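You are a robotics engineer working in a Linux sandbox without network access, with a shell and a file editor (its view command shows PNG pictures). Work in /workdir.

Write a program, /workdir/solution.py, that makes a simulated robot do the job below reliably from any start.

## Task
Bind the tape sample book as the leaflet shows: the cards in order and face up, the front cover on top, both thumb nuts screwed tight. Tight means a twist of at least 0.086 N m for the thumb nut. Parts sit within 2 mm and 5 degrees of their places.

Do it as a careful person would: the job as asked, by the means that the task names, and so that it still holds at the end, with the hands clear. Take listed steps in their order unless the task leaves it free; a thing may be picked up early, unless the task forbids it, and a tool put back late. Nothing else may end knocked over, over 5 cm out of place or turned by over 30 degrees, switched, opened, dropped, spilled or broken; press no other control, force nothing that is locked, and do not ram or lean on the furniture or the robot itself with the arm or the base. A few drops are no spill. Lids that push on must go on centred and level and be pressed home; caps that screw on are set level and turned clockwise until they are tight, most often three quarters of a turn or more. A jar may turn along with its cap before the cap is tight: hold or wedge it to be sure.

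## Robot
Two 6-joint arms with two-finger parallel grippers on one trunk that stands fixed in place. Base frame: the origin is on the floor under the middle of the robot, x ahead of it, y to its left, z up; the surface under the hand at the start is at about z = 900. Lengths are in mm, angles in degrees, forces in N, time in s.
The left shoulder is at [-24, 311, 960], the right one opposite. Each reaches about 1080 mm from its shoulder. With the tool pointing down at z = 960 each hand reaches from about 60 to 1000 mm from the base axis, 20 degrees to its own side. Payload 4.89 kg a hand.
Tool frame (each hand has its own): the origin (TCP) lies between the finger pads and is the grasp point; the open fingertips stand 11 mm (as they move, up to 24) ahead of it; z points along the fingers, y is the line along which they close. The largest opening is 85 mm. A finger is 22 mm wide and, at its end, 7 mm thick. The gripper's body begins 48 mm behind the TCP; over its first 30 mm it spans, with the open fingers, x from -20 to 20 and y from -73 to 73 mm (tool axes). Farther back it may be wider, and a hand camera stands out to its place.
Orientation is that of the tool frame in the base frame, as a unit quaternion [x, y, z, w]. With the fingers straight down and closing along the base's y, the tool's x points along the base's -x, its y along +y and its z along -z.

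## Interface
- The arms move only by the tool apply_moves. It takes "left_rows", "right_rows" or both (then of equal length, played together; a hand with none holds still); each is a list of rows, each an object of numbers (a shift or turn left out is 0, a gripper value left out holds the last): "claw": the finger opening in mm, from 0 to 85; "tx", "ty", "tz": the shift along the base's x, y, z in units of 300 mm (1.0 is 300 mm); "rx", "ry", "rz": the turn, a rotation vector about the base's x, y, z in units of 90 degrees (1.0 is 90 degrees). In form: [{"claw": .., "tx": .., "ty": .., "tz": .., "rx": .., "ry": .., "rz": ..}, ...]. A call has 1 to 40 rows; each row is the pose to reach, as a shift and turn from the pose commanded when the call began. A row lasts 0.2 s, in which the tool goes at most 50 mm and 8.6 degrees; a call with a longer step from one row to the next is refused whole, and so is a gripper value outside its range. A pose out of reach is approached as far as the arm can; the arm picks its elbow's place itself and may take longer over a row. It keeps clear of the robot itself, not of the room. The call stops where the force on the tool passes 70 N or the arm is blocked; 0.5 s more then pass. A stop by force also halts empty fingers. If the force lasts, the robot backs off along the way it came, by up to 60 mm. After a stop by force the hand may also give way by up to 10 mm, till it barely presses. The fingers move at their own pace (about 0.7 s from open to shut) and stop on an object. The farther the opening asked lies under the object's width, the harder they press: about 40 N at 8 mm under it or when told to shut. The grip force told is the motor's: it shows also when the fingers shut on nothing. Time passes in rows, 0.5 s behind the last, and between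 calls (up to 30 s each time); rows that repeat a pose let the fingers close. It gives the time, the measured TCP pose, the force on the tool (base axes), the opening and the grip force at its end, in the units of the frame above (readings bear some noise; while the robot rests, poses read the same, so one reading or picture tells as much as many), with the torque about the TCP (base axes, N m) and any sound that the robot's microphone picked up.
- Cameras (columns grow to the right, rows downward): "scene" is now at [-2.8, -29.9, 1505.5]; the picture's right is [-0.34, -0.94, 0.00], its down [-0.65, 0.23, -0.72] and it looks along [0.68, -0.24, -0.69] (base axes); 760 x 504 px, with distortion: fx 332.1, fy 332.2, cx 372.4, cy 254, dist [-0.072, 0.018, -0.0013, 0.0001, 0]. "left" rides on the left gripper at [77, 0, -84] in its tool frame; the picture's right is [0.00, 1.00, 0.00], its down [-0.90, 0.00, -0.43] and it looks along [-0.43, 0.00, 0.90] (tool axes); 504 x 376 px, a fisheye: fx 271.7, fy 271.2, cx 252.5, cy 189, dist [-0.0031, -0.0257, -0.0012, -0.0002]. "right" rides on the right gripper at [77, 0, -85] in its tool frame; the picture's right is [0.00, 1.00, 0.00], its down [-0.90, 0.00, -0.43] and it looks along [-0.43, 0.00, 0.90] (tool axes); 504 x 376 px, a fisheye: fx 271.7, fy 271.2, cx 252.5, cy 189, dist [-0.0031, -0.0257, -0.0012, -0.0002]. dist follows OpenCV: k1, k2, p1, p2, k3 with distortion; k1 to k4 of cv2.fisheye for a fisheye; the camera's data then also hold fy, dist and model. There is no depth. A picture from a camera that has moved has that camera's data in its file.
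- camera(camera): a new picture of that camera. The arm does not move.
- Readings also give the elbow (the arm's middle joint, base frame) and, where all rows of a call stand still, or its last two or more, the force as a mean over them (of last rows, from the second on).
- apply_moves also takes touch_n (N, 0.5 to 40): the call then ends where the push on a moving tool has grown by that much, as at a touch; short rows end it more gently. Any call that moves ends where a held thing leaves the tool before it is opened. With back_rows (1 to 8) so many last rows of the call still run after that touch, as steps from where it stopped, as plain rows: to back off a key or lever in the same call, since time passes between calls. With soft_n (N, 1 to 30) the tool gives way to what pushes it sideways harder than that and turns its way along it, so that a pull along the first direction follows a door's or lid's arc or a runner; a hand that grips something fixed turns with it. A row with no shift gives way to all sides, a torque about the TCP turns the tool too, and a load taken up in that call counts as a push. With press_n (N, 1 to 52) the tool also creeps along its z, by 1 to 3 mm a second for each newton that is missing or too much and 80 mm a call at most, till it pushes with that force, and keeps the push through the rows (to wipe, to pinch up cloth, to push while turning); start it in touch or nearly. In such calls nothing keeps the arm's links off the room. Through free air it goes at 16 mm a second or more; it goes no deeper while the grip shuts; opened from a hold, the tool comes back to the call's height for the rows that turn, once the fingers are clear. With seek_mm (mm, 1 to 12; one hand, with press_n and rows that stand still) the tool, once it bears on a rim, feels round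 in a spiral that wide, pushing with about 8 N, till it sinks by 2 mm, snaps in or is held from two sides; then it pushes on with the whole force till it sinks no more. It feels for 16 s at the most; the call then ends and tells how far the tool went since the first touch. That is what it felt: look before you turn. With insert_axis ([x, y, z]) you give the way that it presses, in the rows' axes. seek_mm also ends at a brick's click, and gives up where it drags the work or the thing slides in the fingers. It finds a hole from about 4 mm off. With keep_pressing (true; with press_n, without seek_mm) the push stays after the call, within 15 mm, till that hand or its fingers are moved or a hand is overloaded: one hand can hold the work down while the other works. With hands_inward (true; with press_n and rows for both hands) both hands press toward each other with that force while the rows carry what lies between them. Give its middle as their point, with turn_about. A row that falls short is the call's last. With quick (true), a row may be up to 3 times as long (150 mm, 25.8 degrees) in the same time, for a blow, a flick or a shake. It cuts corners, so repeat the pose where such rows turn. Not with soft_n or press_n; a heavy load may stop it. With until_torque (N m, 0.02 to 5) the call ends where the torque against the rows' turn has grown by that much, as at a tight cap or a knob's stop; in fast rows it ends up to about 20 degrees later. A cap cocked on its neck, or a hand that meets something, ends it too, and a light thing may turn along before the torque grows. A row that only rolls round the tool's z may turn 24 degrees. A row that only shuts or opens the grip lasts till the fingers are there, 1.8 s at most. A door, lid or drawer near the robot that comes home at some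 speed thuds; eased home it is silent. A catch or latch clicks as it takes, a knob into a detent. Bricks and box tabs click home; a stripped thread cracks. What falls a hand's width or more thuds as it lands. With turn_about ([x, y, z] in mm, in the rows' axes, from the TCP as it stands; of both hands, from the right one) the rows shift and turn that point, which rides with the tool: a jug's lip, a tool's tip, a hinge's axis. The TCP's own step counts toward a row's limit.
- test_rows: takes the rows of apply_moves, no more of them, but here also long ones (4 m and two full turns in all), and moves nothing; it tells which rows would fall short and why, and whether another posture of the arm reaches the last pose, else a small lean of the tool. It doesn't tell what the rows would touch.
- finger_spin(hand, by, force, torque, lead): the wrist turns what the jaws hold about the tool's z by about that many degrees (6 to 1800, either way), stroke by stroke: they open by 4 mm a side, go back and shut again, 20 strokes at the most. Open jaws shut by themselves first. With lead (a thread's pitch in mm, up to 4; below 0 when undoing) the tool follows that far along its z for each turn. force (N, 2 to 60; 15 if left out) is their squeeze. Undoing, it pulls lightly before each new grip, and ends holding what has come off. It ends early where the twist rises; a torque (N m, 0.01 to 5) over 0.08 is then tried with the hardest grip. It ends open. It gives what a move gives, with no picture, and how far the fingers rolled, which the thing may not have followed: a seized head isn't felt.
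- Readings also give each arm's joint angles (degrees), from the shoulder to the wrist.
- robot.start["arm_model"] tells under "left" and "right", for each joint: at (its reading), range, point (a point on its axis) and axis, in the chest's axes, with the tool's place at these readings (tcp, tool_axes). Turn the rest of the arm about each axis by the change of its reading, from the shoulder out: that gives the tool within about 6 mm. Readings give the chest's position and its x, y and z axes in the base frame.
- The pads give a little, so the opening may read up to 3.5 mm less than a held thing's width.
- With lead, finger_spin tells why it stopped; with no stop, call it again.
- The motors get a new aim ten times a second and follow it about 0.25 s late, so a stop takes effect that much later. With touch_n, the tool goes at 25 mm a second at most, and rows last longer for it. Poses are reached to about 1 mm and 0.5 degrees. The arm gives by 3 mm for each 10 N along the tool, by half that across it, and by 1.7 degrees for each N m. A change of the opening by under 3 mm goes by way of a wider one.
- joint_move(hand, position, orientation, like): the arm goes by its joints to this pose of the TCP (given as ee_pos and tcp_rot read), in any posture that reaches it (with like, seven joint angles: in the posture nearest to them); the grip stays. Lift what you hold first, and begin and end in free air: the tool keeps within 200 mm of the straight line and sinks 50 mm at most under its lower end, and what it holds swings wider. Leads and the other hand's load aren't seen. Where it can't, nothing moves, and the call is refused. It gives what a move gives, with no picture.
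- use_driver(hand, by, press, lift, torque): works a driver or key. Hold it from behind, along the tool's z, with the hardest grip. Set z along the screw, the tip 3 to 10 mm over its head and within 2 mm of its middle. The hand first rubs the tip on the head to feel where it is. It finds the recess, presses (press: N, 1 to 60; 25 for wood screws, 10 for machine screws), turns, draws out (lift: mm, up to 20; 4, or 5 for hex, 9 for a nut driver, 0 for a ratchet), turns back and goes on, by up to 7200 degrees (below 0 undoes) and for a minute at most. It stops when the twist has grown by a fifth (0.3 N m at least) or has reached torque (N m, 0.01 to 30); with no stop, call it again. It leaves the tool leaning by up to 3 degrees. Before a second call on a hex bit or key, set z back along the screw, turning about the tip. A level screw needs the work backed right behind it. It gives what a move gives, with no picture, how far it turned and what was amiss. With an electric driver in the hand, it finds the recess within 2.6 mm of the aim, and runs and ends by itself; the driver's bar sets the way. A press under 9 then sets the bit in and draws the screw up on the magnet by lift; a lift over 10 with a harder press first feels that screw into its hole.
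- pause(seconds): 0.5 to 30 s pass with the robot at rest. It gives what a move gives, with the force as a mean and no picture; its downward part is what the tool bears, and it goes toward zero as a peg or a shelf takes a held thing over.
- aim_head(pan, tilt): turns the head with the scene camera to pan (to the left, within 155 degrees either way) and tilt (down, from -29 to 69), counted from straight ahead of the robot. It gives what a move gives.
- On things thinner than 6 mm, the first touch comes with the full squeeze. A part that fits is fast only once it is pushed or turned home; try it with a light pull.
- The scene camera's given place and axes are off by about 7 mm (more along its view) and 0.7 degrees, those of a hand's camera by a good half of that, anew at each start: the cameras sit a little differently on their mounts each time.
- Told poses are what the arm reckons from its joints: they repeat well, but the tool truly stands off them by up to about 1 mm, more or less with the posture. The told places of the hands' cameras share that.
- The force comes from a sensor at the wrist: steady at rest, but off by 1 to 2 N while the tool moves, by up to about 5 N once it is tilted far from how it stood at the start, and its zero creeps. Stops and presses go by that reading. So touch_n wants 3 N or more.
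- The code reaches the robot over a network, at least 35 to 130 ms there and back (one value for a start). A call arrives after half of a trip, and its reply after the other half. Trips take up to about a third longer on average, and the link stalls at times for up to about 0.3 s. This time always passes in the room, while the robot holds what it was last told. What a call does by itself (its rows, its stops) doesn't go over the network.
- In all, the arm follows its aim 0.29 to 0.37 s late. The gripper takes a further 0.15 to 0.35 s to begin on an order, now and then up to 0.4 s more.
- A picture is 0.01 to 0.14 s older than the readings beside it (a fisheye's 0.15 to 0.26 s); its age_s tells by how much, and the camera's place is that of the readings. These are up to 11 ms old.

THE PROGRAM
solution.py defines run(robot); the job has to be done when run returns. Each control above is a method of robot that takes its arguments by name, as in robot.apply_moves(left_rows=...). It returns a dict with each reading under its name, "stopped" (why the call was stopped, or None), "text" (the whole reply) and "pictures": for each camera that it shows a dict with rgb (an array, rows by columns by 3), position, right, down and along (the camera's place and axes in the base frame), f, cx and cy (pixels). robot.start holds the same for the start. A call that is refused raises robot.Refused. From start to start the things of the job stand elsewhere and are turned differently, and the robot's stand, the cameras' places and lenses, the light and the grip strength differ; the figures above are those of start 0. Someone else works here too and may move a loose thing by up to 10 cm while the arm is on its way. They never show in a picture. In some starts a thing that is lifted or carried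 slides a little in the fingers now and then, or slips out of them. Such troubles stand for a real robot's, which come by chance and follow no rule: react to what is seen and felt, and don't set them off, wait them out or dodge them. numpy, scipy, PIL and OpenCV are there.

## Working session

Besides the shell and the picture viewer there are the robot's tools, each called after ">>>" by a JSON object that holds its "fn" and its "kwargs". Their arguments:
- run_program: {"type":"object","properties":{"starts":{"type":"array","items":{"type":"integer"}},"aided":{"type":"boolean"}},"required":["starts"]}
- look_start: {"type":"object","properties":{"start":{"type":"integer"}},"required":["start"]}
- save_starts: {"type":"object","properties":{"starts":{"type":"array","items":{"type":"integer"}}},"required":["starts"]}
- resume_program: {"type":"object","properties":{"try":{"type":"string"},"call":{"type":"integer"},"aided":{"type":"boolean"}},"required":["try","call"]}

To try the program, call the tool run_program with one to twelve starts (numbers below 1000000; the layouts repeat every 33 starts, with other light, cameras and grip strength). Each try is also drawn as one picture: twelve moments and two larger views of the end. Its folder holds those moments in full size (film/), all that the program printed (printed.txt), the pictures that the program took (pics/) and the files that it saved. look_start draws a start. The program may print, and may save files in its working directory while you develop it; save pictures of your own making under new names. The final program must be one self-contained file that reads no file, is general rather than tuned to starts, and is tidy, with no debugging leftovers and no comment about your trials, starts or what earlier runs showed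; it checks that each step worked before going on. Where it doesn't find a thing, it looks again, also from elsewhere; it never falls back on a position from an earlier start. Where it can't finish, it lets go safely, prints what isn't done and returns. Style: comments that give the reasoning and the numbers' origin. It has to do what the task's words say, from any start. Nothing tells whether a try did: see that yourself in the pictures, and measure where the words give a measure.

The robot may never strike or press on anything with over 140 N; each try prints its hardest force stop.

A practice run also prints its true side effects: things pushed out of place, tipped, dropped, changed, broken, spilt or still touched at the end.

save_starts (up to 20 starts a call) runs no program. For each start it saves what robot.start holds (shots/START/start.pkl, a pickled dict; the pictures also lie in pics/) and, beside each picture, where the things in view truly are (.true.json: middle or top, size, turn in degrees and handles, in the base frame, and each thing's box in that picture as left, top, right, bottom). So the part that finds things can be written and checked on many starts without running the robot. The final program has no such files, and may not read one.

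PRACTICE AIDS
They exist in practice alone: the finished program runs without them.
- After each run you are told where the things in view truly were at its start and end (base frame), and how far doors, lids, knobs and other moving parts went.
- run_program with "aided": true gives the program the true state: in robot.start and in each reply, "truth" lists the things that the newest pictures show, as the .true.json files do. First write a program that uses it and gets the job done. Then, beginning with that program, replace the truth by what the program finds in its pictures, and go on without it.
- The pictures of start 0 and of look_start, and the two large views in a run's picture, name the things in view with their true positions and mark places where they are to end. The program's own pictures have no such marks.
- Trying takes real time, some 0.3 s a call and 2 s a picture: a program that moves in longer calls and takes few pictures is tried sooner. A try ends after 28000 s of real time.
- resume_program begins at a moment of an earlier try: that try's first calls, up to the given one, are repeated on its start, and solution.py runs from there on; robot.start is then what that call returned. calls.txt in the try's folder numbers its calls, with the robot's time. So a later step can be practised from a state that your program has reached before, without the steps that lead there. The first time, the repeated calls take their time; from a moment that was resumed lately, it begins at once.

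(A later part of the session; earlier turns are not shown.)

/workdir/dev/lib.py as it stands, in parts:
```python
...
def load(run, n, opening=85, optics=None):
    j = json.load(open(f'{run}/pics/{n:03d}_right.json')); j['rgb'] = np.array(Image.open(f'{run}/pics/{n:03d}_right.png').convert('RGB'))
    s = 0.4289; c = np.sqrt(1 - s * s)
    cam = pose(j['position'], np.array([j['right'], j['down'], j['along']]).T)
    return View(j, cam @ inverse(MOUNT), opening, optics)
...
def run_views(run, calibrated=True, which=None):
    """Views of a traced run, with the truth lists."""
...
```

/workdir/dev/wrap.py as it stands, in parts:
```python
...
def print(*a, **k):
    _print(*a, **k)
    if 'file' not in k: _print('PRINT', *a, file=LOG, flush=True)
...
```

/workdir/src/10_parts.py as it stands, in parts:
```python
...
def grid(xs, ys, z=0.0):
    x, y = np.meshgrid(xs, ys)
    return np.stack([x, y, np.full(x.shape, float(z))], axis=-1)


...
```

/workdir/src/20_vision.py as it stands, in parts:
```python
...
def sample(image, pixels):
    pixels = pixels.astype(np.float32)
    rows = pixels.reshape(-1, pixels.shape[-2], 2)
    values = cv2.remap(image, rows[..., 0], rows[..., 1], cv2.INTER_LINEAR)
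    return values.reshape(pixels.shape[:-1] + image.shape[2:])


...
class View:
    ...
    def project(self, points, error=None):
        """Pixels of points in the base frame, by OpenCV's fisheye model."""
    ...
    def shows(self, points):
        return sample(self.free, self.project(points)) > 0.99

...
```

```bash
cd /workdir
cat > /tmp/a.py <<'E'
exec(open('/workdir/dev/lib.py').read())
for s in (1,2,3,5,7,8,24,25,27,29,30,32):
    V,o = run_views(f'020_start{s}')
    out=[]
    for v in V[:4]:
        T={t['name'].split()[0]:t for t in v.truth}
        b=pickle.load(open(f'runs/020_start{s}/views.pkl','rb'))[0]['truth']; b=[t for t in b if t['name'].startswith('back')][0]
        P=grid(np.arange(-140,140,6.)+b['centre'][0], np.arange(-60,100,6.)+b['centre'][1], 900).reshape(-1,3)
        P=P[v.shows(P)]
        if len(P)<50: continue
        c=sample(v.rgb, v.project(P)); out.append(np.median(c,0).astype(int))
    print(s, o.wood, *out)
E
python3 /tmp/a.py; python3 - <<'E'
import numpy as np
from PIL import Image
for s in range(33):
    a=np.array(Image.open(f'/workdir/shots/{s}/pics/000_right.png').convert('RGB'))[20:200,230:380].reshape(-1,3)
    w=a[(a[:,0]>a[:,2]*1.12)&(a[:,1]>a[:,0]*.7)&(a[:,1]>a[:,2])]
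    print(s, np.percentile(w,70,axis=0).astype(int), end=' | ')
E
```

```text
1 [ 0.31 -0.47] [246 210 154] [224 190 135] [223 187 127] [235 189 135]
2 [ 0.28 -0.45] [222 193 142] [245 213 157] [237 205 145] [219 190 138]
3 [ 0.29 -0.5 ] [253 222 168] [219 187 132] [220 187 130] [249 207 147]
5 [ 0.25 -0.53] [217 191 129] [241 212 142] [225 198 131] [189 153 106]
7 [ 0.26 -0.49] [255 237 181] [227 198 141] [226 191 128] [133 104  67]
8 [ 0.26 -0.67] [254 242 159] [254 231 152] [254 231 152] [254 234 157]
24 [ 0.26 -0.54] [254 231 171] [253 225 162] [229 201 139] [254 236 170]
25 [ 0.01 -0.66] [254 254 195] [254 254 193] [254 253 181] [255 254 205]
27 [ 0.21 -0.52] [208 183 119] [215 188 122] [207 180 116] [138 104  93]
29 [ 0.   -0.61] [255 248 177] [255 254 183] [254 234 162] [180 153 102]
30 [ 0.19 -0.48] [252 223 184] [234 200 156] [212 179 134] [201 178 125]
32 [ 0.33 -0.49] [252 215 151] [240 203 140] [245 209 145]
0 [226 187 124] | 1 [214 183 123] | 2 [223 196 150] | 3 [229 198 140] | 4 [123 104  64] | 5 [213 184 123] | 6 [235 205 144] | 7 [244 210 152] | 8 [255 214 133] | 9 [255 246 174] | 10 [208 183 124] | 11 [252 233 176] | 12 [211 178 119] | 13 [222 200 149] | 14 [243 222 169] | 15 [245 214 155] | 16 [254 228 152] | 17 [214 190 135] | 18 [225 203 159] | 19 [230 196 130] | 20 [245 217 160] | 21 [198 168 107] | 22 [255 222 153] | 23 [198 175 119] | 24 [224 198 134] | 25 [255 252 176] | 26 [222 189 126] | 27 [194 166 109] | 28 [246 205 126] | 29 [255 235 173] | 30 [248 226 168] | 31 [172 148 102] | 32 [211 181 126] | 
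```

```bash
cd /workdir && wc -l src/* && cat src/10_parts.py && cat src/20_vision.py
```

```text
  114 src/10_parts.py
  442 src/20_vision.py
  227 src/30_arm.py
  146 src/40_plan.py
  514 src/50_job.py
 1443 total
import copy
import functools
import itertools

import cv2
import numpy as np
from scipy.optimize import least_squares
from scipy.spatial.transform import Rotation

# --------------------------------------------------------------------------
# The parts. Sizes (mm) are measured in rectified pictures of the hand camera.
# A sheet (card or cover) has its frame in the middle of its top face: x along
# it, y towards the spine (the edge with the holes), z up.
# --------------------------------------------------------------------------
CARDS = ("red", "orange", "yellow", "green", "blue", "purple", "pink")  # leaflet, steps 2 to 8
ORDER = ("back",) + CARDS + ("front",)                                  # steps 1 to 9
HALF_LENGTH, HALF_WIDTH = 75.0, 26.0
THICK = {name: 3.0 if name in CARDS else 4.0 for name in ORDER}
TAB_X = {name: 19.5 * (i - 3) for i, name in enumerate(CARDS)}          # index tabs on the fore-edge
TAB_HALF, TAB_OUT = 8.0, 7.0
POSTS = np.array([[-50.0, 17.0, 0.0], [50.0, 17.0, 0.0]])               # the holes lie there too
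TABLE_Z = 900.0
POST_TOP = TABLE_Z + 37.0
RAIL_TOP = TABLE_Z + 14.0
NUT_RADIUS, NUT_HEIGHT, NUT_COLLAR = 8.6, 12.0, 4.0                     # the knurled head sits on a collar
NUT_PITCH = 0.8                                                         # of an M5 thread, as on a 5 mm post
# Height of each sheet's top face in the finished book.
LEVEL = dict(zip(ORDER, TABLE_Z + np.cumsum([THICK[name] for name in ORDER])))


# --------------------------------------------------------------------------
# Poses are 4 x 4 matrices in the base frame.
# --------------------------------------------------------------------------
def pose(position=(0.0, 0.0, 0.0), axes=np.eye(3)):
    matrix = np.eye(4)
    matrix[:3, :3], matrix[:3, 3] = axes, position
    return matrix


def turn(axis, degrees):
    return cv2.Rodrigues(np.radians(degrees) * np.eye(3)["xyz".index(axis)])[0]


def rotvec(axes):
    return Rotation.from_matrix(axes).as_rotvec(degrees=True)


def nudge(values):
    """The pose for a shift (three values, mm) and a rotation vector (three values, degrees)."""
    return pose(values[:3], cv2.Rodrigues(np.radians(values[3:6]))[0])


def shifted(frame, x=0.0, y=0.0, z=0.0):
    return pose((x, y, z)) @ frame


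def at_height(frame, z):
    return shifted(frame, z=z - frame[2, 3])


def lying(x, y, z, yaw):
    return pose((x, y, z), turn("z", yaw))


def place(frame, points):
    return np.asarray(points, float) @ frame[:3, :3].T + frame[:3, 3]


def inverse(frame):
    return np.linalg.inv(frame)


def bearing(vector):
    return np.degrees(np.arctan2(vector[1], vector[0]))


def yaw_of(frame):
    return bearing(frame[:, 0])


def tilt_of(frame):
    return np.degrees(np.arccos(np.clip(frame[2, 2], -1.0, 1.0)))


def levelled(frame, z):
    return lying(frame[0, 3], frame[1, 3], z, yaw_of(frame))


def wrap(degrees):
    return (degrees + 180.0) % 360.0 - 180.0


def grid(xs, ys, z=0.0):
    x, y = np.meshgrid(xs, ys)
    return np.stack([x, y, np.full(x.shape, float(z))], axis=-1)


def around(frame, reach):
    """The window (x from, x to, y from, y to) round a place."""
    x, y = frame[:2, 3]
    return x - reach, x + reach, y - reach, y + reach


def hole_gap(one, other):
    """How far the worse pair of holes of two sheets lies apart, seen from above."""
    return np.linalg.norm((place(one, POSTS) - place(other, POSTS))[:, :2], axis=1).max()


def finger_reach(opening):
    """How far the fingertips stand ahead of the TCP. They swing on 57 mm links, from
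    11 mm when open to 24 mm when shut."""
    return -32.5 + np.sqrt(57.0 ** 2 - (opening / 2.0 - 5.5) ** 2)


# --------------------------------------------------------------------------
# Pictures
# --------------------------------------------------------------------------
# Colours as (log R/G, log B/G) less the same of the table's wood. Taken so, they
# stay within about 0.1 whatever the light, the shadows and the colour cast.
HUES = {"wood": (0.0, 0.0), "grey": (-0.25, 0.50), "red": (0.80, 0.38), "orange": (0.38, -0.23),
        "yellow": (0.0, -0.58), "green": (-0.75, -0.19), "purple": (0.13, 1.08),
        "pink": (0.31, 0.59), "blue": (-0.51, 0.99), "navy": (-0.39, 0.77)}
HUE_SPREAD = 0.13
# Both covers and the blue card count as one colour; their print tells them apart.
BLUISH = ("back", "front", "blue")


def tone_table(strength):
    """The camera squeezes highlights, which pales them; this table undoes that."""
    value = np.arange(256) / 255.0
    linear = np.where(value < 0.04045, value / 12.92, ((value + 0.055) / 1.055) ** 2.4)
    return ((linear / (1.0 - strength * linear) + 0.004) ** (1 / 2.2)).astype(np.float32)


# At 0.7 shade scales all channels alike; at 0.4 the blur of an edge is even on both sides.
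HUE_TONE, EDGE_TONE = tone_table(0.7), tone_table(0.4)


def sample(image, pixels):
    pixels = pixels.astype(np.float32)
    rows = pixels.reshape(-1, pixels.shape[-2], 2)
    values = cv2.remap(image, rows[..., 0], rows[..., 1], cv2.INTER_LINEAR)
    return values.reshape(pixels.shape[:-1] + image.shape[2:])


class Optics:
    """What all pictures of the hand camera share: the error of its told place (shift, turn)
    and lens (focal length and bend in percent, centre in pixels), and the wood's hue."""

    def __init__(self):
        self.error = np.zeros(10)
        self.wood = None


class View:
    """One picture of the hand camera, with the tool's pose and opening at that moment."""

    def __init__(self, picture, tool, opening, optics):
        axes = np.array([picture["right"], picture["down"], picture["along"]], float).T
        # The picture's own position stands about 1 mm off the TCP's readings, which the moves
        # go by. So the camera is placed from the TCP, at its told mount (camera axes here).
        self.told = pose(tool[:3, 3] + axes @ (0.0, -33.2, -109.1), Rotation.from_matrix(axes).as_matrix())
        self.focal = np.array([picture["f"], picture["fy"]], float)
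        self.centre = np.array([picture["cx"], picture["cy"]], float)
        self.dist = np.array(picture["dist"], float)
        self.tool, self.opening, self.optics = tool, opening, optics
        rgb = np.asarray(picture["rgb"], np.uint8)
        self.smooth, self.mixing = (cv2.GaussianBlur(tone[rgb], (0, 0), 0.7) for tone in (HUE_TONE, EDGE_TONE))
        logs = np.log(self.smooth)
        self.raw_hue = logs[..., [0, 2]] - logs[..., [1]]
        self.free = self._free_of_hand()
        self._chances = None

    def eye(self):
        return (self.told @ nudge(self.optics.error))[:3, 3]

    def project(self, points, error=None):
        """Pixels of points in the base frame, by OpenCV's fisheye model."""
        error = self.optics.error if error is None else error
        camera = self.told @ nudge(error)
        seen = (points - camera[:3, 3]) @ camera[:3, :3]
        radius = np.hypot(seen[..., 0], seen[..., 1]) + 1e-9
        angle = np.arctan2(radius, seen[..., 2])
        square, k = angle ** 2, self.dist
        bent = angle * (1 + square * (k[0] + error[7] / 100 + square * (k[1] + square * (k[2] + square * k[3]))))
        focal = self.focal * (1 + error[6] / 100)
        return seen[..., :2] * (bent / radius)[..., None] * focal + self.centre + error[8:10]

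    def _free_of_hand(self):
        """1 where the picture shows the room, 0 on the gripper and outside the lens circle."""
        height, width = self.smooth.shape[:2]
        free = np.zeros((height, width), np.uint8)
        cv2.circle(free, tuple(int(c) for c in self.centre), 262, 1, -1)
        free[:2], free[-2:], free[:, :2], free[:, -2:] = 0, 0, 0, 0
        half, tip = self.opening / 2, finger_reach(self.opening)
        # Each part is the hull of its sections (half size in x, y from, y to, z), tool axes.
        parts = [[(10, y, y + 10, -48), (24, y, y + 10, -80)] for y in range(-40, 40, 10)]
        for side in (-1, 1):
            knuckle = (14, side * (half - 1), side * (half + 32), tip - 42)
            parts.append([(11, side * half, side * (half + 8), tip), (11, side * half, side * (half + 14), tip - 38)])
            parts.append([knuckle, (20, side * (half - 1), side * (half + 8), tip - 46), (20, side * 11, side * 50, -56)])
        hand = np.zeros_like(free)
        for sections in parts:
            corners = [(sign * x, y, z) for x, *ys, z in sections for y in ys for sign in (-1, 1)]
            pixels = self.project(place(self.tool, corners)).round().astype(np.int32)
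            cv2.fillConvexPoly(hand, cv2.convexHull(pixels), 1)
        free[cv2.dilate(hand, np.ones((11, 11), np.uint8)) > 0] = 0
        return free.astype(np.float32)

    def without(self, rim):
        """This view, less what the points of rim enclose (a thing in the hand)."""
        hidden = np.zeros(self.free.shape, np.uint8)
        cv2.fillConvexPoly(hidden, cv2.convexHull(self.project(rim).round().astype(np.int32)), 1)
        other = copy.copy(self)
        other.free = self.free * (cv2.dilate(hidden, np.ones((9, 9), np.uint8)) == 0)
        return other

    def shows(self, points):
        return sample(self.free, self.project(points)) > 0.99

    def hue(self):
        return self.raw_hue - self.optics.wood

    def chance(self, colour):
        """For each pixel, how likely it has this colour (or that of this sheet)."""
        if self._chances is None:
            hue = self.hue()
            cost = np.stack([((hue - h) ** 2).sum(-1) for h in HUES.values()]) / (2 * HUE_SPREAD ** 2)
            odds = np.exp(cost.min(0) - cost)
            self._chances = dict(zip(HUES, (odds / odds.sum(0)).astype(np.float32)))
            self._chances["bluish"] = self._chances["blue"] + self._chances["navy"]
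        return self._chances["bluish" if colour in BLUISH else colour]


def wood_hue(views):
    """The table fills most of the pictures, so its hue is the commonest warm, bright one."""
    hues = []
    for view in views:
        level = view.smooth[..., 1]
        bright = (view.free > 0) & (level > np.median(level[view.free > 0]))
        hues.append(view.raw_hue[bright & (view.raw_hue[..., 1] < -0.2)][::5])
    hues = np.concatenate(hues)
    mode = np.median(hues, axis=0)
    for radius in (0.3, 0.2, 0.12, 0.12):
        mode = np.median(hues[np.linalg.norm(hues - mode, axis=1) < radius], axis=0)
    return mode


def from_above(views, layer, points):
    """layer(view) drawn onto a level grid of points and averaged over the views.
    Also tells where any view saw the grid."""
    total, weight = np.zeros(points.shape[:2], np.float32), np.zeros(points.shape[:2], np.float32)
    for view in views:
        pixels = view.project(points)
        ray = view.eye() - points
        steepness = np.clip(ray[..., 2] / np.linalg.norm(ray, axis=-1), 0, 1)
        share = (sample(view.free, pixels) * steepness ** 4).astype(np.float32)
        total += share * sample(layer(view), pixels)
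        weight += share
    return total / np.maximum(weight, 1e-4), weight > 0.01


# --------------------------------------------------------------------------
# Finding sheets: a template gives the rough place, the outline the exact one.
# --------------------------------------------------------------------------
def rough_sheets(views, name, window, z, count):
    """The best few places for a sheet of this colour at height z, within
    window = (x from, x to, y from, y to). The spine's side is still open."""
    step, rim = 2.5, 90.0
    xs, ys = np.arange(window[0] - rim, window[1] + rim, step), np.arange(window[2] - rim, window[3] + rim, step)
    colour, _ = from_above(views, lambda view: view.chance(name), grid(xs, ys, z))
    cell = grid(np.arange(-rim, rim + 1, step), np.arange(-rim, rim + 1, step))
    best, best_yaw = np.full(colour.shape, -1.0, np.float32), np.zeros(colour.shape)
    for yaw in np.arange(0.0, 180.0, 5.0):
        local = np.abs(cell @ turn("z", yaw))
        outside = np.maximum(local[..., 0] - HALF_LENGTH, local[..., 1] - HALF_WIDTH)
        # The print pales the middle of a sheet, so its border counts most.
        inner = np.where(outside < -7, 0.3, 1.0) * (outside < 0)
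        around = (outside > 2) & (outside < 10)
        score = cv2.filter2D(colour, -1, (inner / inner.sum() - around / around.sum()).astype(np.float32))
        best_yaw[score > best] = yaw
        best = np.maximum(best, score)
    margin = int(rim / step)
    best[:margin], best[-margin:], best[:, :margin], best[:, -margin:] = -1, -1, -1, -1
    found = []
    while len(found) < count and best.max() > 0.15:
        row, column = np.unravel_index(best.argmax(), best.shape)
        found.append(lying(xs[column], ys[row], z, best_yaw[row, column]))
        cv2.circle(best, (int(column), int(row)), int(40 / step), -1.0, -1)
    return found


def outline(name):
    """Points on a sheet's top edge and their outward normals, clear of corners and tab."""
    points = []
    for x in np.arange(-69.0, 70.0, 3.0):
        points.append((x, HALF_WIDTH, 0, 0, 1, 0))
        if abs(x - TAB_X.get(name, 999)) > TAB_HALF + 3:
            points.append((x, -HALF_WIDTH, 0, 0, -1, 0))
    for y, side in itertools.product(np.arange(-21.0, 22.0, 2.0), (-1, 1)):
        points.append((side * HALF_LENGTH, y, 0, side, 0, 0))
    points = np.array(points, float)
    return points[:, :3], points[:, 3:]


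class Edges:
    """Where one view shows the outline of a sheet that lies about at frame (within reach mm)."""

    def __init__(self, view, name, frame, reach):
        points, normals = outline(name)
        pixels = view.project(place(frame, points))
        along = view.project(place(frame, points + np.cross(normals, (0, 0, 1)))) - pixels
        along /= np.linalg.norm(along, axis=1, keepdims=True)
        across = along[:, ::-1] * (1, -1)
        scale = ((view.project(place(frame, points + normals)) - pixels) * across).sum(1)
        across *= np.sign(scale)[:, None]
        # A side face in view is a dimmer strip of the same colour. It moves the edge
        # outward by about a third of its width and makes it less sure.
        side = np.maximum(((view.project(place(frame, points - (0, 0, THICK[name]))) - pixels) * across).sum(1), 0)
        points[side > 0, 2] = -THICK[name] / 3
        pixels += across * side[:, None] / 3

        def profile(image, offsets):
            lines = pixels[:, None] + offsets[..., None] * across[:, None]
            return sum(sample(image, lines + shift * along[:, None]) for shift in (-1, 0, 1)) / 3

        # First, to a pixel or so: where the sheet's colour ends.
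        limit = np.maximum(np.abs(scale) * reach, 2.0)
        offsets = np.arange(-np.ceil(limit.max()), np.ceil(limit.max()) + 0.1, 0.5)
        inside, outside = (sum(profile(view.chance(name), offsets + sign * d) for d in (1, 2, 3)) / 3 for sign in (-1, 1))
        step = np.where(np.abs(offsets) <= limit[:, None], inside - outside, 0)
        rough = offsets[step.argmax(1)][:, None]
        near = np.arange(-4.0, 4.1, 0.5)
        self.visible = int((profile(view.free, near[None]) > 0.99).all(1).sum())
        found = (step.max(1) > 0.3) & (profile(view.free, rough + near) > 0.99).all(1)

        # Then exactly: mix the channels so that what lies beyond the edge cancels, lit or
        # shaded. What is left is the sheet alone, and its steepest fall is the edge.
        light = profile(view.mixing, rough + near).astype(float)
        own, beyond = light[:, near <= -2.5].mean(1), light[:, near >= 2]
        clutter = np.einsum("nsi,nsj->nij", beyond, beyond) / beyond.shape[1]
        clutter += (0.05 * np.linalg.norm(own, axis=1) + 0.003)[:, None, None] ** 2 * np.eye(3)
        mix = np.linalg.solve(clutter, own[..., None])[..., 0]
        sheet = np.einsum("nsi,ni->ns", light, mix) / ((own * mix).sum(1, keepdims=True) + 1e-9)
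        fall = sheet[:, :-2] - sheet[:, 2:]
        best = fall[:, 2:-2].argmax(1) + 2
        left, middle, right = (fall[np.arange(len(fall)), best + i] for i in (-1, 0, 1))
        found &= (middle >= np.maximum(left, right)) & (middle > 0.12)
        offset = rough[:, 0] + near[best + 1] + 0.25 * (left - right) / np.minimum(left - 2 * middle + right, -1e-9)
        self.view, self.points, self.normals, self.across = view, points[found], normals[found], across[found]
        self.pixels = (pixels + offset[:, None] * across)[found]
        self.trust = 1 / np.hypot(1.0, 0.7 * side[found])

    def misses(self, frame, swell, error=None):
        """Pixels by which the outline of a sheet at frame misses these edges, weighted by
        trust. Blur makes a sheet look larger or smaller all round, by swell pixels."""
        miss = self.view.project(place(frame, self.points), error) - self.pixels
        return ((miss * self.across).sum(1) + swell) * self.trust


class Fit:
    """A sheet's pose fitted to its outline in some views. slack tells how far its height (mm)
    and tilt (degrees) may be expected to differ from the guess, reach how far off the guess is."""

    def __init__(self, views, name, guess, slack=(10.0, 8.0), reach=5.0):
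        self.name, self.frame = name, guess
        spread = np.array([30.0, 30.0, slack[0], slack[1], slack[1], 15.0, 0.15])
        values = np.zeros(7)
        for search in (reach, reach * 0.6, reach * 0.3, 1.0):
            self.edges = [Edges(view, name, self.frame, search) for view in views]
            soft = max(0.4, search / 3)

            def residuals(v):
                miss = np.concatenate([edges.misses(guess @ nudge(v), v[6]) for edges in self.edges])
                # Cauchy's loss keeps false edges from pulling; half a pixel is the noise.
                return np.r_[np.sign(miss) * soft * np.sqrt(np.log1p((miss / soft) ** 2)) / 0.5, v / spread]

            values = least_squares(residuals, values, max_nfev=15).x
            self.frame = guess @ nudge(values)
        close = [np.abs(edges.misses(self.frame, values[6])) < 1.0 for edges in self.edges]
        normals = np.concatenate([edges.normals[c] for edges, c in zip(self.edges, close)])
        self.share = len(normals) / max(1, sum(edges.visible for edges in self.edges))
        self.sides = [int((normals @ n > 0.5).sum()) for n in ((1, 0, 0), (-1, 0, 0), (0, 1, 0), (0, -1, 0))]
        # Most of what is in view must agree. Three sides fix the place; with all four, it is this sheet whole.
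        self.good = self.share > 0.55 and min(max(self.sides[:2]), *self.sides[2:]) >= 4
        self.whole = self.good and min(self.sides) >= 4


def print_contrast(views, frame, xs):
    """How much paler a sheet is near its fore-edge than near its spine, over these xs. The
    print lies off the middle, so this is above zero only for the right face, rightly turned."""
    steps = []
    for view in views:
        palest = np.log(view.smooth.min(axis=2))
        fore, spine = (place(frame, grid(xs, side * np.arange(12.0, 19.0, 2.0))) for side in (-1, 1))
        step = sample(palest, view.project(fore)).mean(0) - sample(palest, view.project(spine)).mean(0)
        steps.extend(step[view.shows(fore).all(0) & view.shows(spine).all(0)])
    return float(np.median(steps)) if len(steps) >= 4 else 0.0


def post_evidence(views, frame):
    """The share of the posts' length that differs from what lies beside it in the picture."""
    hits = []
    for view, foot in itertools.product(views, place(frame, POSTS)):
        axis = np.array([(foot[0], foot[1], z) for z in np.arange(TABLE_Z + 8, POST_TOP, 2.0)])
        aside = np.cross(foot - view.eye(), (0, 0, 1))
        aside *= 5.5 / (np.linalg.norm(aside) + 1e-9)
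        middle, left, right = (np.log(sample(view.smooth, view.project(axis + s * aside))) for s in (0, -1, 1))
        odd = np.minimum(np.linalg.norm(middle - left, axis=1), np.linalg.norm(middle - right, axis=1))
        hits.extend(odd[view.shows(axis)] > 0.2)
    return float(np.mean(hits)) if hits else 0.0


HALF_TURN = pose(axes=turn("z", 180))


def identify(views, name, frame):
    """frame turned so that its y points to the spine, if the sheet there is this one, face up."""
    middle, ends = np.arange(-35.0, 36.0, 2.5), np.r_[-66.0:-53.0:2.0, 54.0:67.0:2.0]
    pale = print_contrast(views, frame, middle)
    if name == "back":
        posts = [post_evidence(views, side) for side in (frame, frame @ HALF_TURN)]
        if abs(pale) > 0.1 or abs(posts[0] - posts[1]) < 0.15:
            return None
        return frame if posts[0] > posts[1] else frame @ HALF_TURN
    if abs(pale) < 0.06:
        return None
    frame = frame if pale > 0 else frame @ HALF_TURN
    if name in BLUISH:
        # The front cover's label leaves its ends bare; a card's print runs all along.
        labelled = print_contrast(views, frame, ends) < 0.3 * abs(pale)
        if labelled != (name == "front"):
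            return None
    return frame


def find_sheet(views, name, window, heights):
    """The pose of this sheet within window, lying face up at about one of the heights, or None."""
    for z in heights:
        for guess in rough_sheets(views, name, window, z, 4 if name in BLUISH else 2):
            # The view that shows most of the sheet, and most steeply, is the one to trust.
            rim = place(guess, outline(name)[0])
            ranked = sorted(views, key=lambda v: np.linalg.norm(v.eye() - guess[:3, 3]) / (v.shows(rim).mean() + 0.01) ** 3)
            for view in ranked[:2]:
                fit = Fit([view], name, guess, reach=7.0)
                frame = identify([view], name, fit.frame) if fit.whole else None
                if frame is not None:
                    fit = Fit([view], name, frame, reach=2.0)
                    if fit.whole:
                        return fit.frame
    return None


def calibrate(optics, views, sheets):
    """Sets the camera's error from views of sheets (name: rough pose) that lie still and level.
    Turning the hand between views shows where the camera sits about the tool's axis; the
    sheets' known size and height give the rest. Returns the mean miss in pixels."""
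    sightings = []
    for (name, frame), view in itertools.product(sheets.items(), views):
        if view.shows(place(frame, outline(name)[0])).mean() > 0.7:
            fit = Fit([view], name, frame, slack=(4.0, 1.0), reach=9.0)
            if fit.whole:
                sightings.append((list(sheets).index(name), fit.edges[0]))
    frames = list(sheets.values())
    # Expected errors: the mount's as told, the lens's a guess. Each sheet may shift and turn.
    spread = np.r_[4, 4, 4, 0.4, 0.4, 0.4, 0.4, 0.2, 1, 1, np.tile([20, 20, 0.2, 5, 0.5], len(frames))]

    def misses(values):
        moved = [(f @ lying(*v[:4]), v[4]) for f, v in zip(frames, values[10:].reshape(-1, 5))]
        return np.concatenate([edges.misses(*moved[i], values[:10]) for i, edges in sightings])

    if len(sightings) < 4:
        return np.inf
    values = np.r_[optics.error, np.zeros(5 * len(frames))]
    for soft in (3.0, 0.5):
        # Neighbouring edge points err together, so they count as if their noise were 2 pixels.
        values = least_squares(lambda v: np.r_[misses(v), 2.0 * v / spread], values, loss="soft_l1", f_scale=soft,
                               x_scale=spread, max_nfev=25).x
    optics.error = values[:10]
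    return float(np.abs(misses(values)).mean())


def find_leaflet(views, window):
    """The line (y, x from, x to) on which the leaflet stands to the right of the parts, or None.
    Its white lower margin is the first long run of paper met from the left."""
    step = 4.0
    xs, ys = np.arange(window[0], window[1], step), np.arange(window[3], window[2] - 150, -step)
    paper, _ = from_above(views, lambda view: view.chance("grey"), grid(xs, ys, TABLE_Z))
    # It may stand a few degrees askew, so look through a band 24 mm deep.
    paper = cv2.dilate((paper > 0.6).astype(np.uint8), np.ones((6, 5), np.uint8), anchor=(2, 0))
    for y, row in zip(ys, paper):
        runs = np.flatnonzero(np.diff(np.r_[0, row, 0])).reshape(-1, 2)
        for first, last in runs:
            if (last - first) * step > 350:
                return y - 12.0, xs[first], xs[last - 1]
    return None


# --------------------------------------------------------------------------
# Finding nuts. A nut's frame lies in the middle of its underside, z up.
# --------------------------------------------------------------------------
def brass(view):
    """Brass is a deeper yellow than the wood, by 0.2 to 0.6 on this scale."""
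    hue = view.hue()
    return (0.5 * hue[..., 0] - hue[..., 1]).astype(np.float32)


def rough_nuts(views, window):
    """Places within window where a disc of a nut's size stands out, the clearest first."""
    step = 1.5
    points = grid(np.arange(window[0], window[1], step), np.arange(window[2], window[3], step), TABLE_Z + 9.0)
    # A glare turns the top white, so any hue counts that is not the wood's.
    odd, _ = from_above(views, lambda view: np.clip(np.abs(brass(view)) / 0.3, 0, 1), points)
    radius = np.linalg.norm(grid(np.arange(-21.0, 22.0, step), np.arange(-21.0, 22.0, step)), axis=-1)
    disc, ring = radius < NUT_RADIUS - 2, (radius > NUT_RADIUS + 5) & (radius < NUT_RADIUS + 11)
    score = cv2.filter2D(odd, -1, (disc / disc.sum() - ring / ring.sum()).astype(np.float32))
    found = []
    while len(found) < 30 and score.max() > 0.25:
        row, column = np.unravel_index(score.argmax(), score.shape)
        found.append(lying(*points[row, column, :2], TABLE_Z, 0.0))
        cv2.circle(score, (int(column), int(row)), int(16 / step), -1.0, -1)
    return found


class NutFit:
    """A nut's place fitted to its silhouette in one view. Its height and tilt stay as guessed."""

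    def __init__(self, view, guess, reach=5.0):
        angles = np.radians(np.arange(0.0, 360.0, 6.0))
        normals = np.column_stack([np.cos(angles), np.sin(angles)])
        rims = np.vstack([np.column_stack([NUT_RADIUS * normals, np.full(len(angles), z)]) for z in (NUT_COLLAR, NUT_HEIGHT)])
        image, self.frame = brass(view), guess
        for search in (reach, reach / 2, 1.2, 1.2):
            # The silhouette's point for each direction in the picture is the farthest of both rims.
            pixels = view.project(place(self.frame, rims))
            pixels = pixels[(normals @ pixels.T).argmax(1)]
            middle, *moved = view.project(place(self.frame, (0, 0, NUT_HEIGHT / 2)) + np.array([(0, 0, 0), (1, 0, 0), (0, 1, 0)]))
            per_mm = (np.array(moved) - middle).T
            limit = search * np.linalg.norm(per_mm, axis=0).mean()
            offsets = np.arange(-limit, limit + 0.01, 0.25)

            def profile(layer, shift):
                return sample(layer, pixels[:, None] + (offsets + shift)[:, None] * normals[:, None])

            fall = profile(image, -1.0) + profile(image, -2.0) - profile(image, 1.0) - profile(image, 2.0)
            shown = sample(view.free, pixels[None])[0] > 0.99
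            fall *= profile(view.free, 2.0) > 0.99
            offset, found = offsets[fall.argmax(1)], shown & (fall.max(1) > 0.12)
            # Unknowns: the shift in x and y, and the swell by blur (pixels, hardly one).
            rows = np.column_stack([normals @ per_mm, np.ones(len(normals))])
            values = least_squares(lambda v: np.r_[(rows @ v - offset)[found], v * (0.02, 0.02, 3.0)], np.zeros(3),
                                   loss="cauchy", f_scale=max(0.6, limit / 4)).x
            self.frame = shifted(self.frame, *values[:2])
        agree = found & (np.abs(rows @ values - offset) < 1.2)
        self.share = agree.sum() / max(shown.sum(), 1)
        self.good = agree.sum() >= 12 and self.share > 0.6
```

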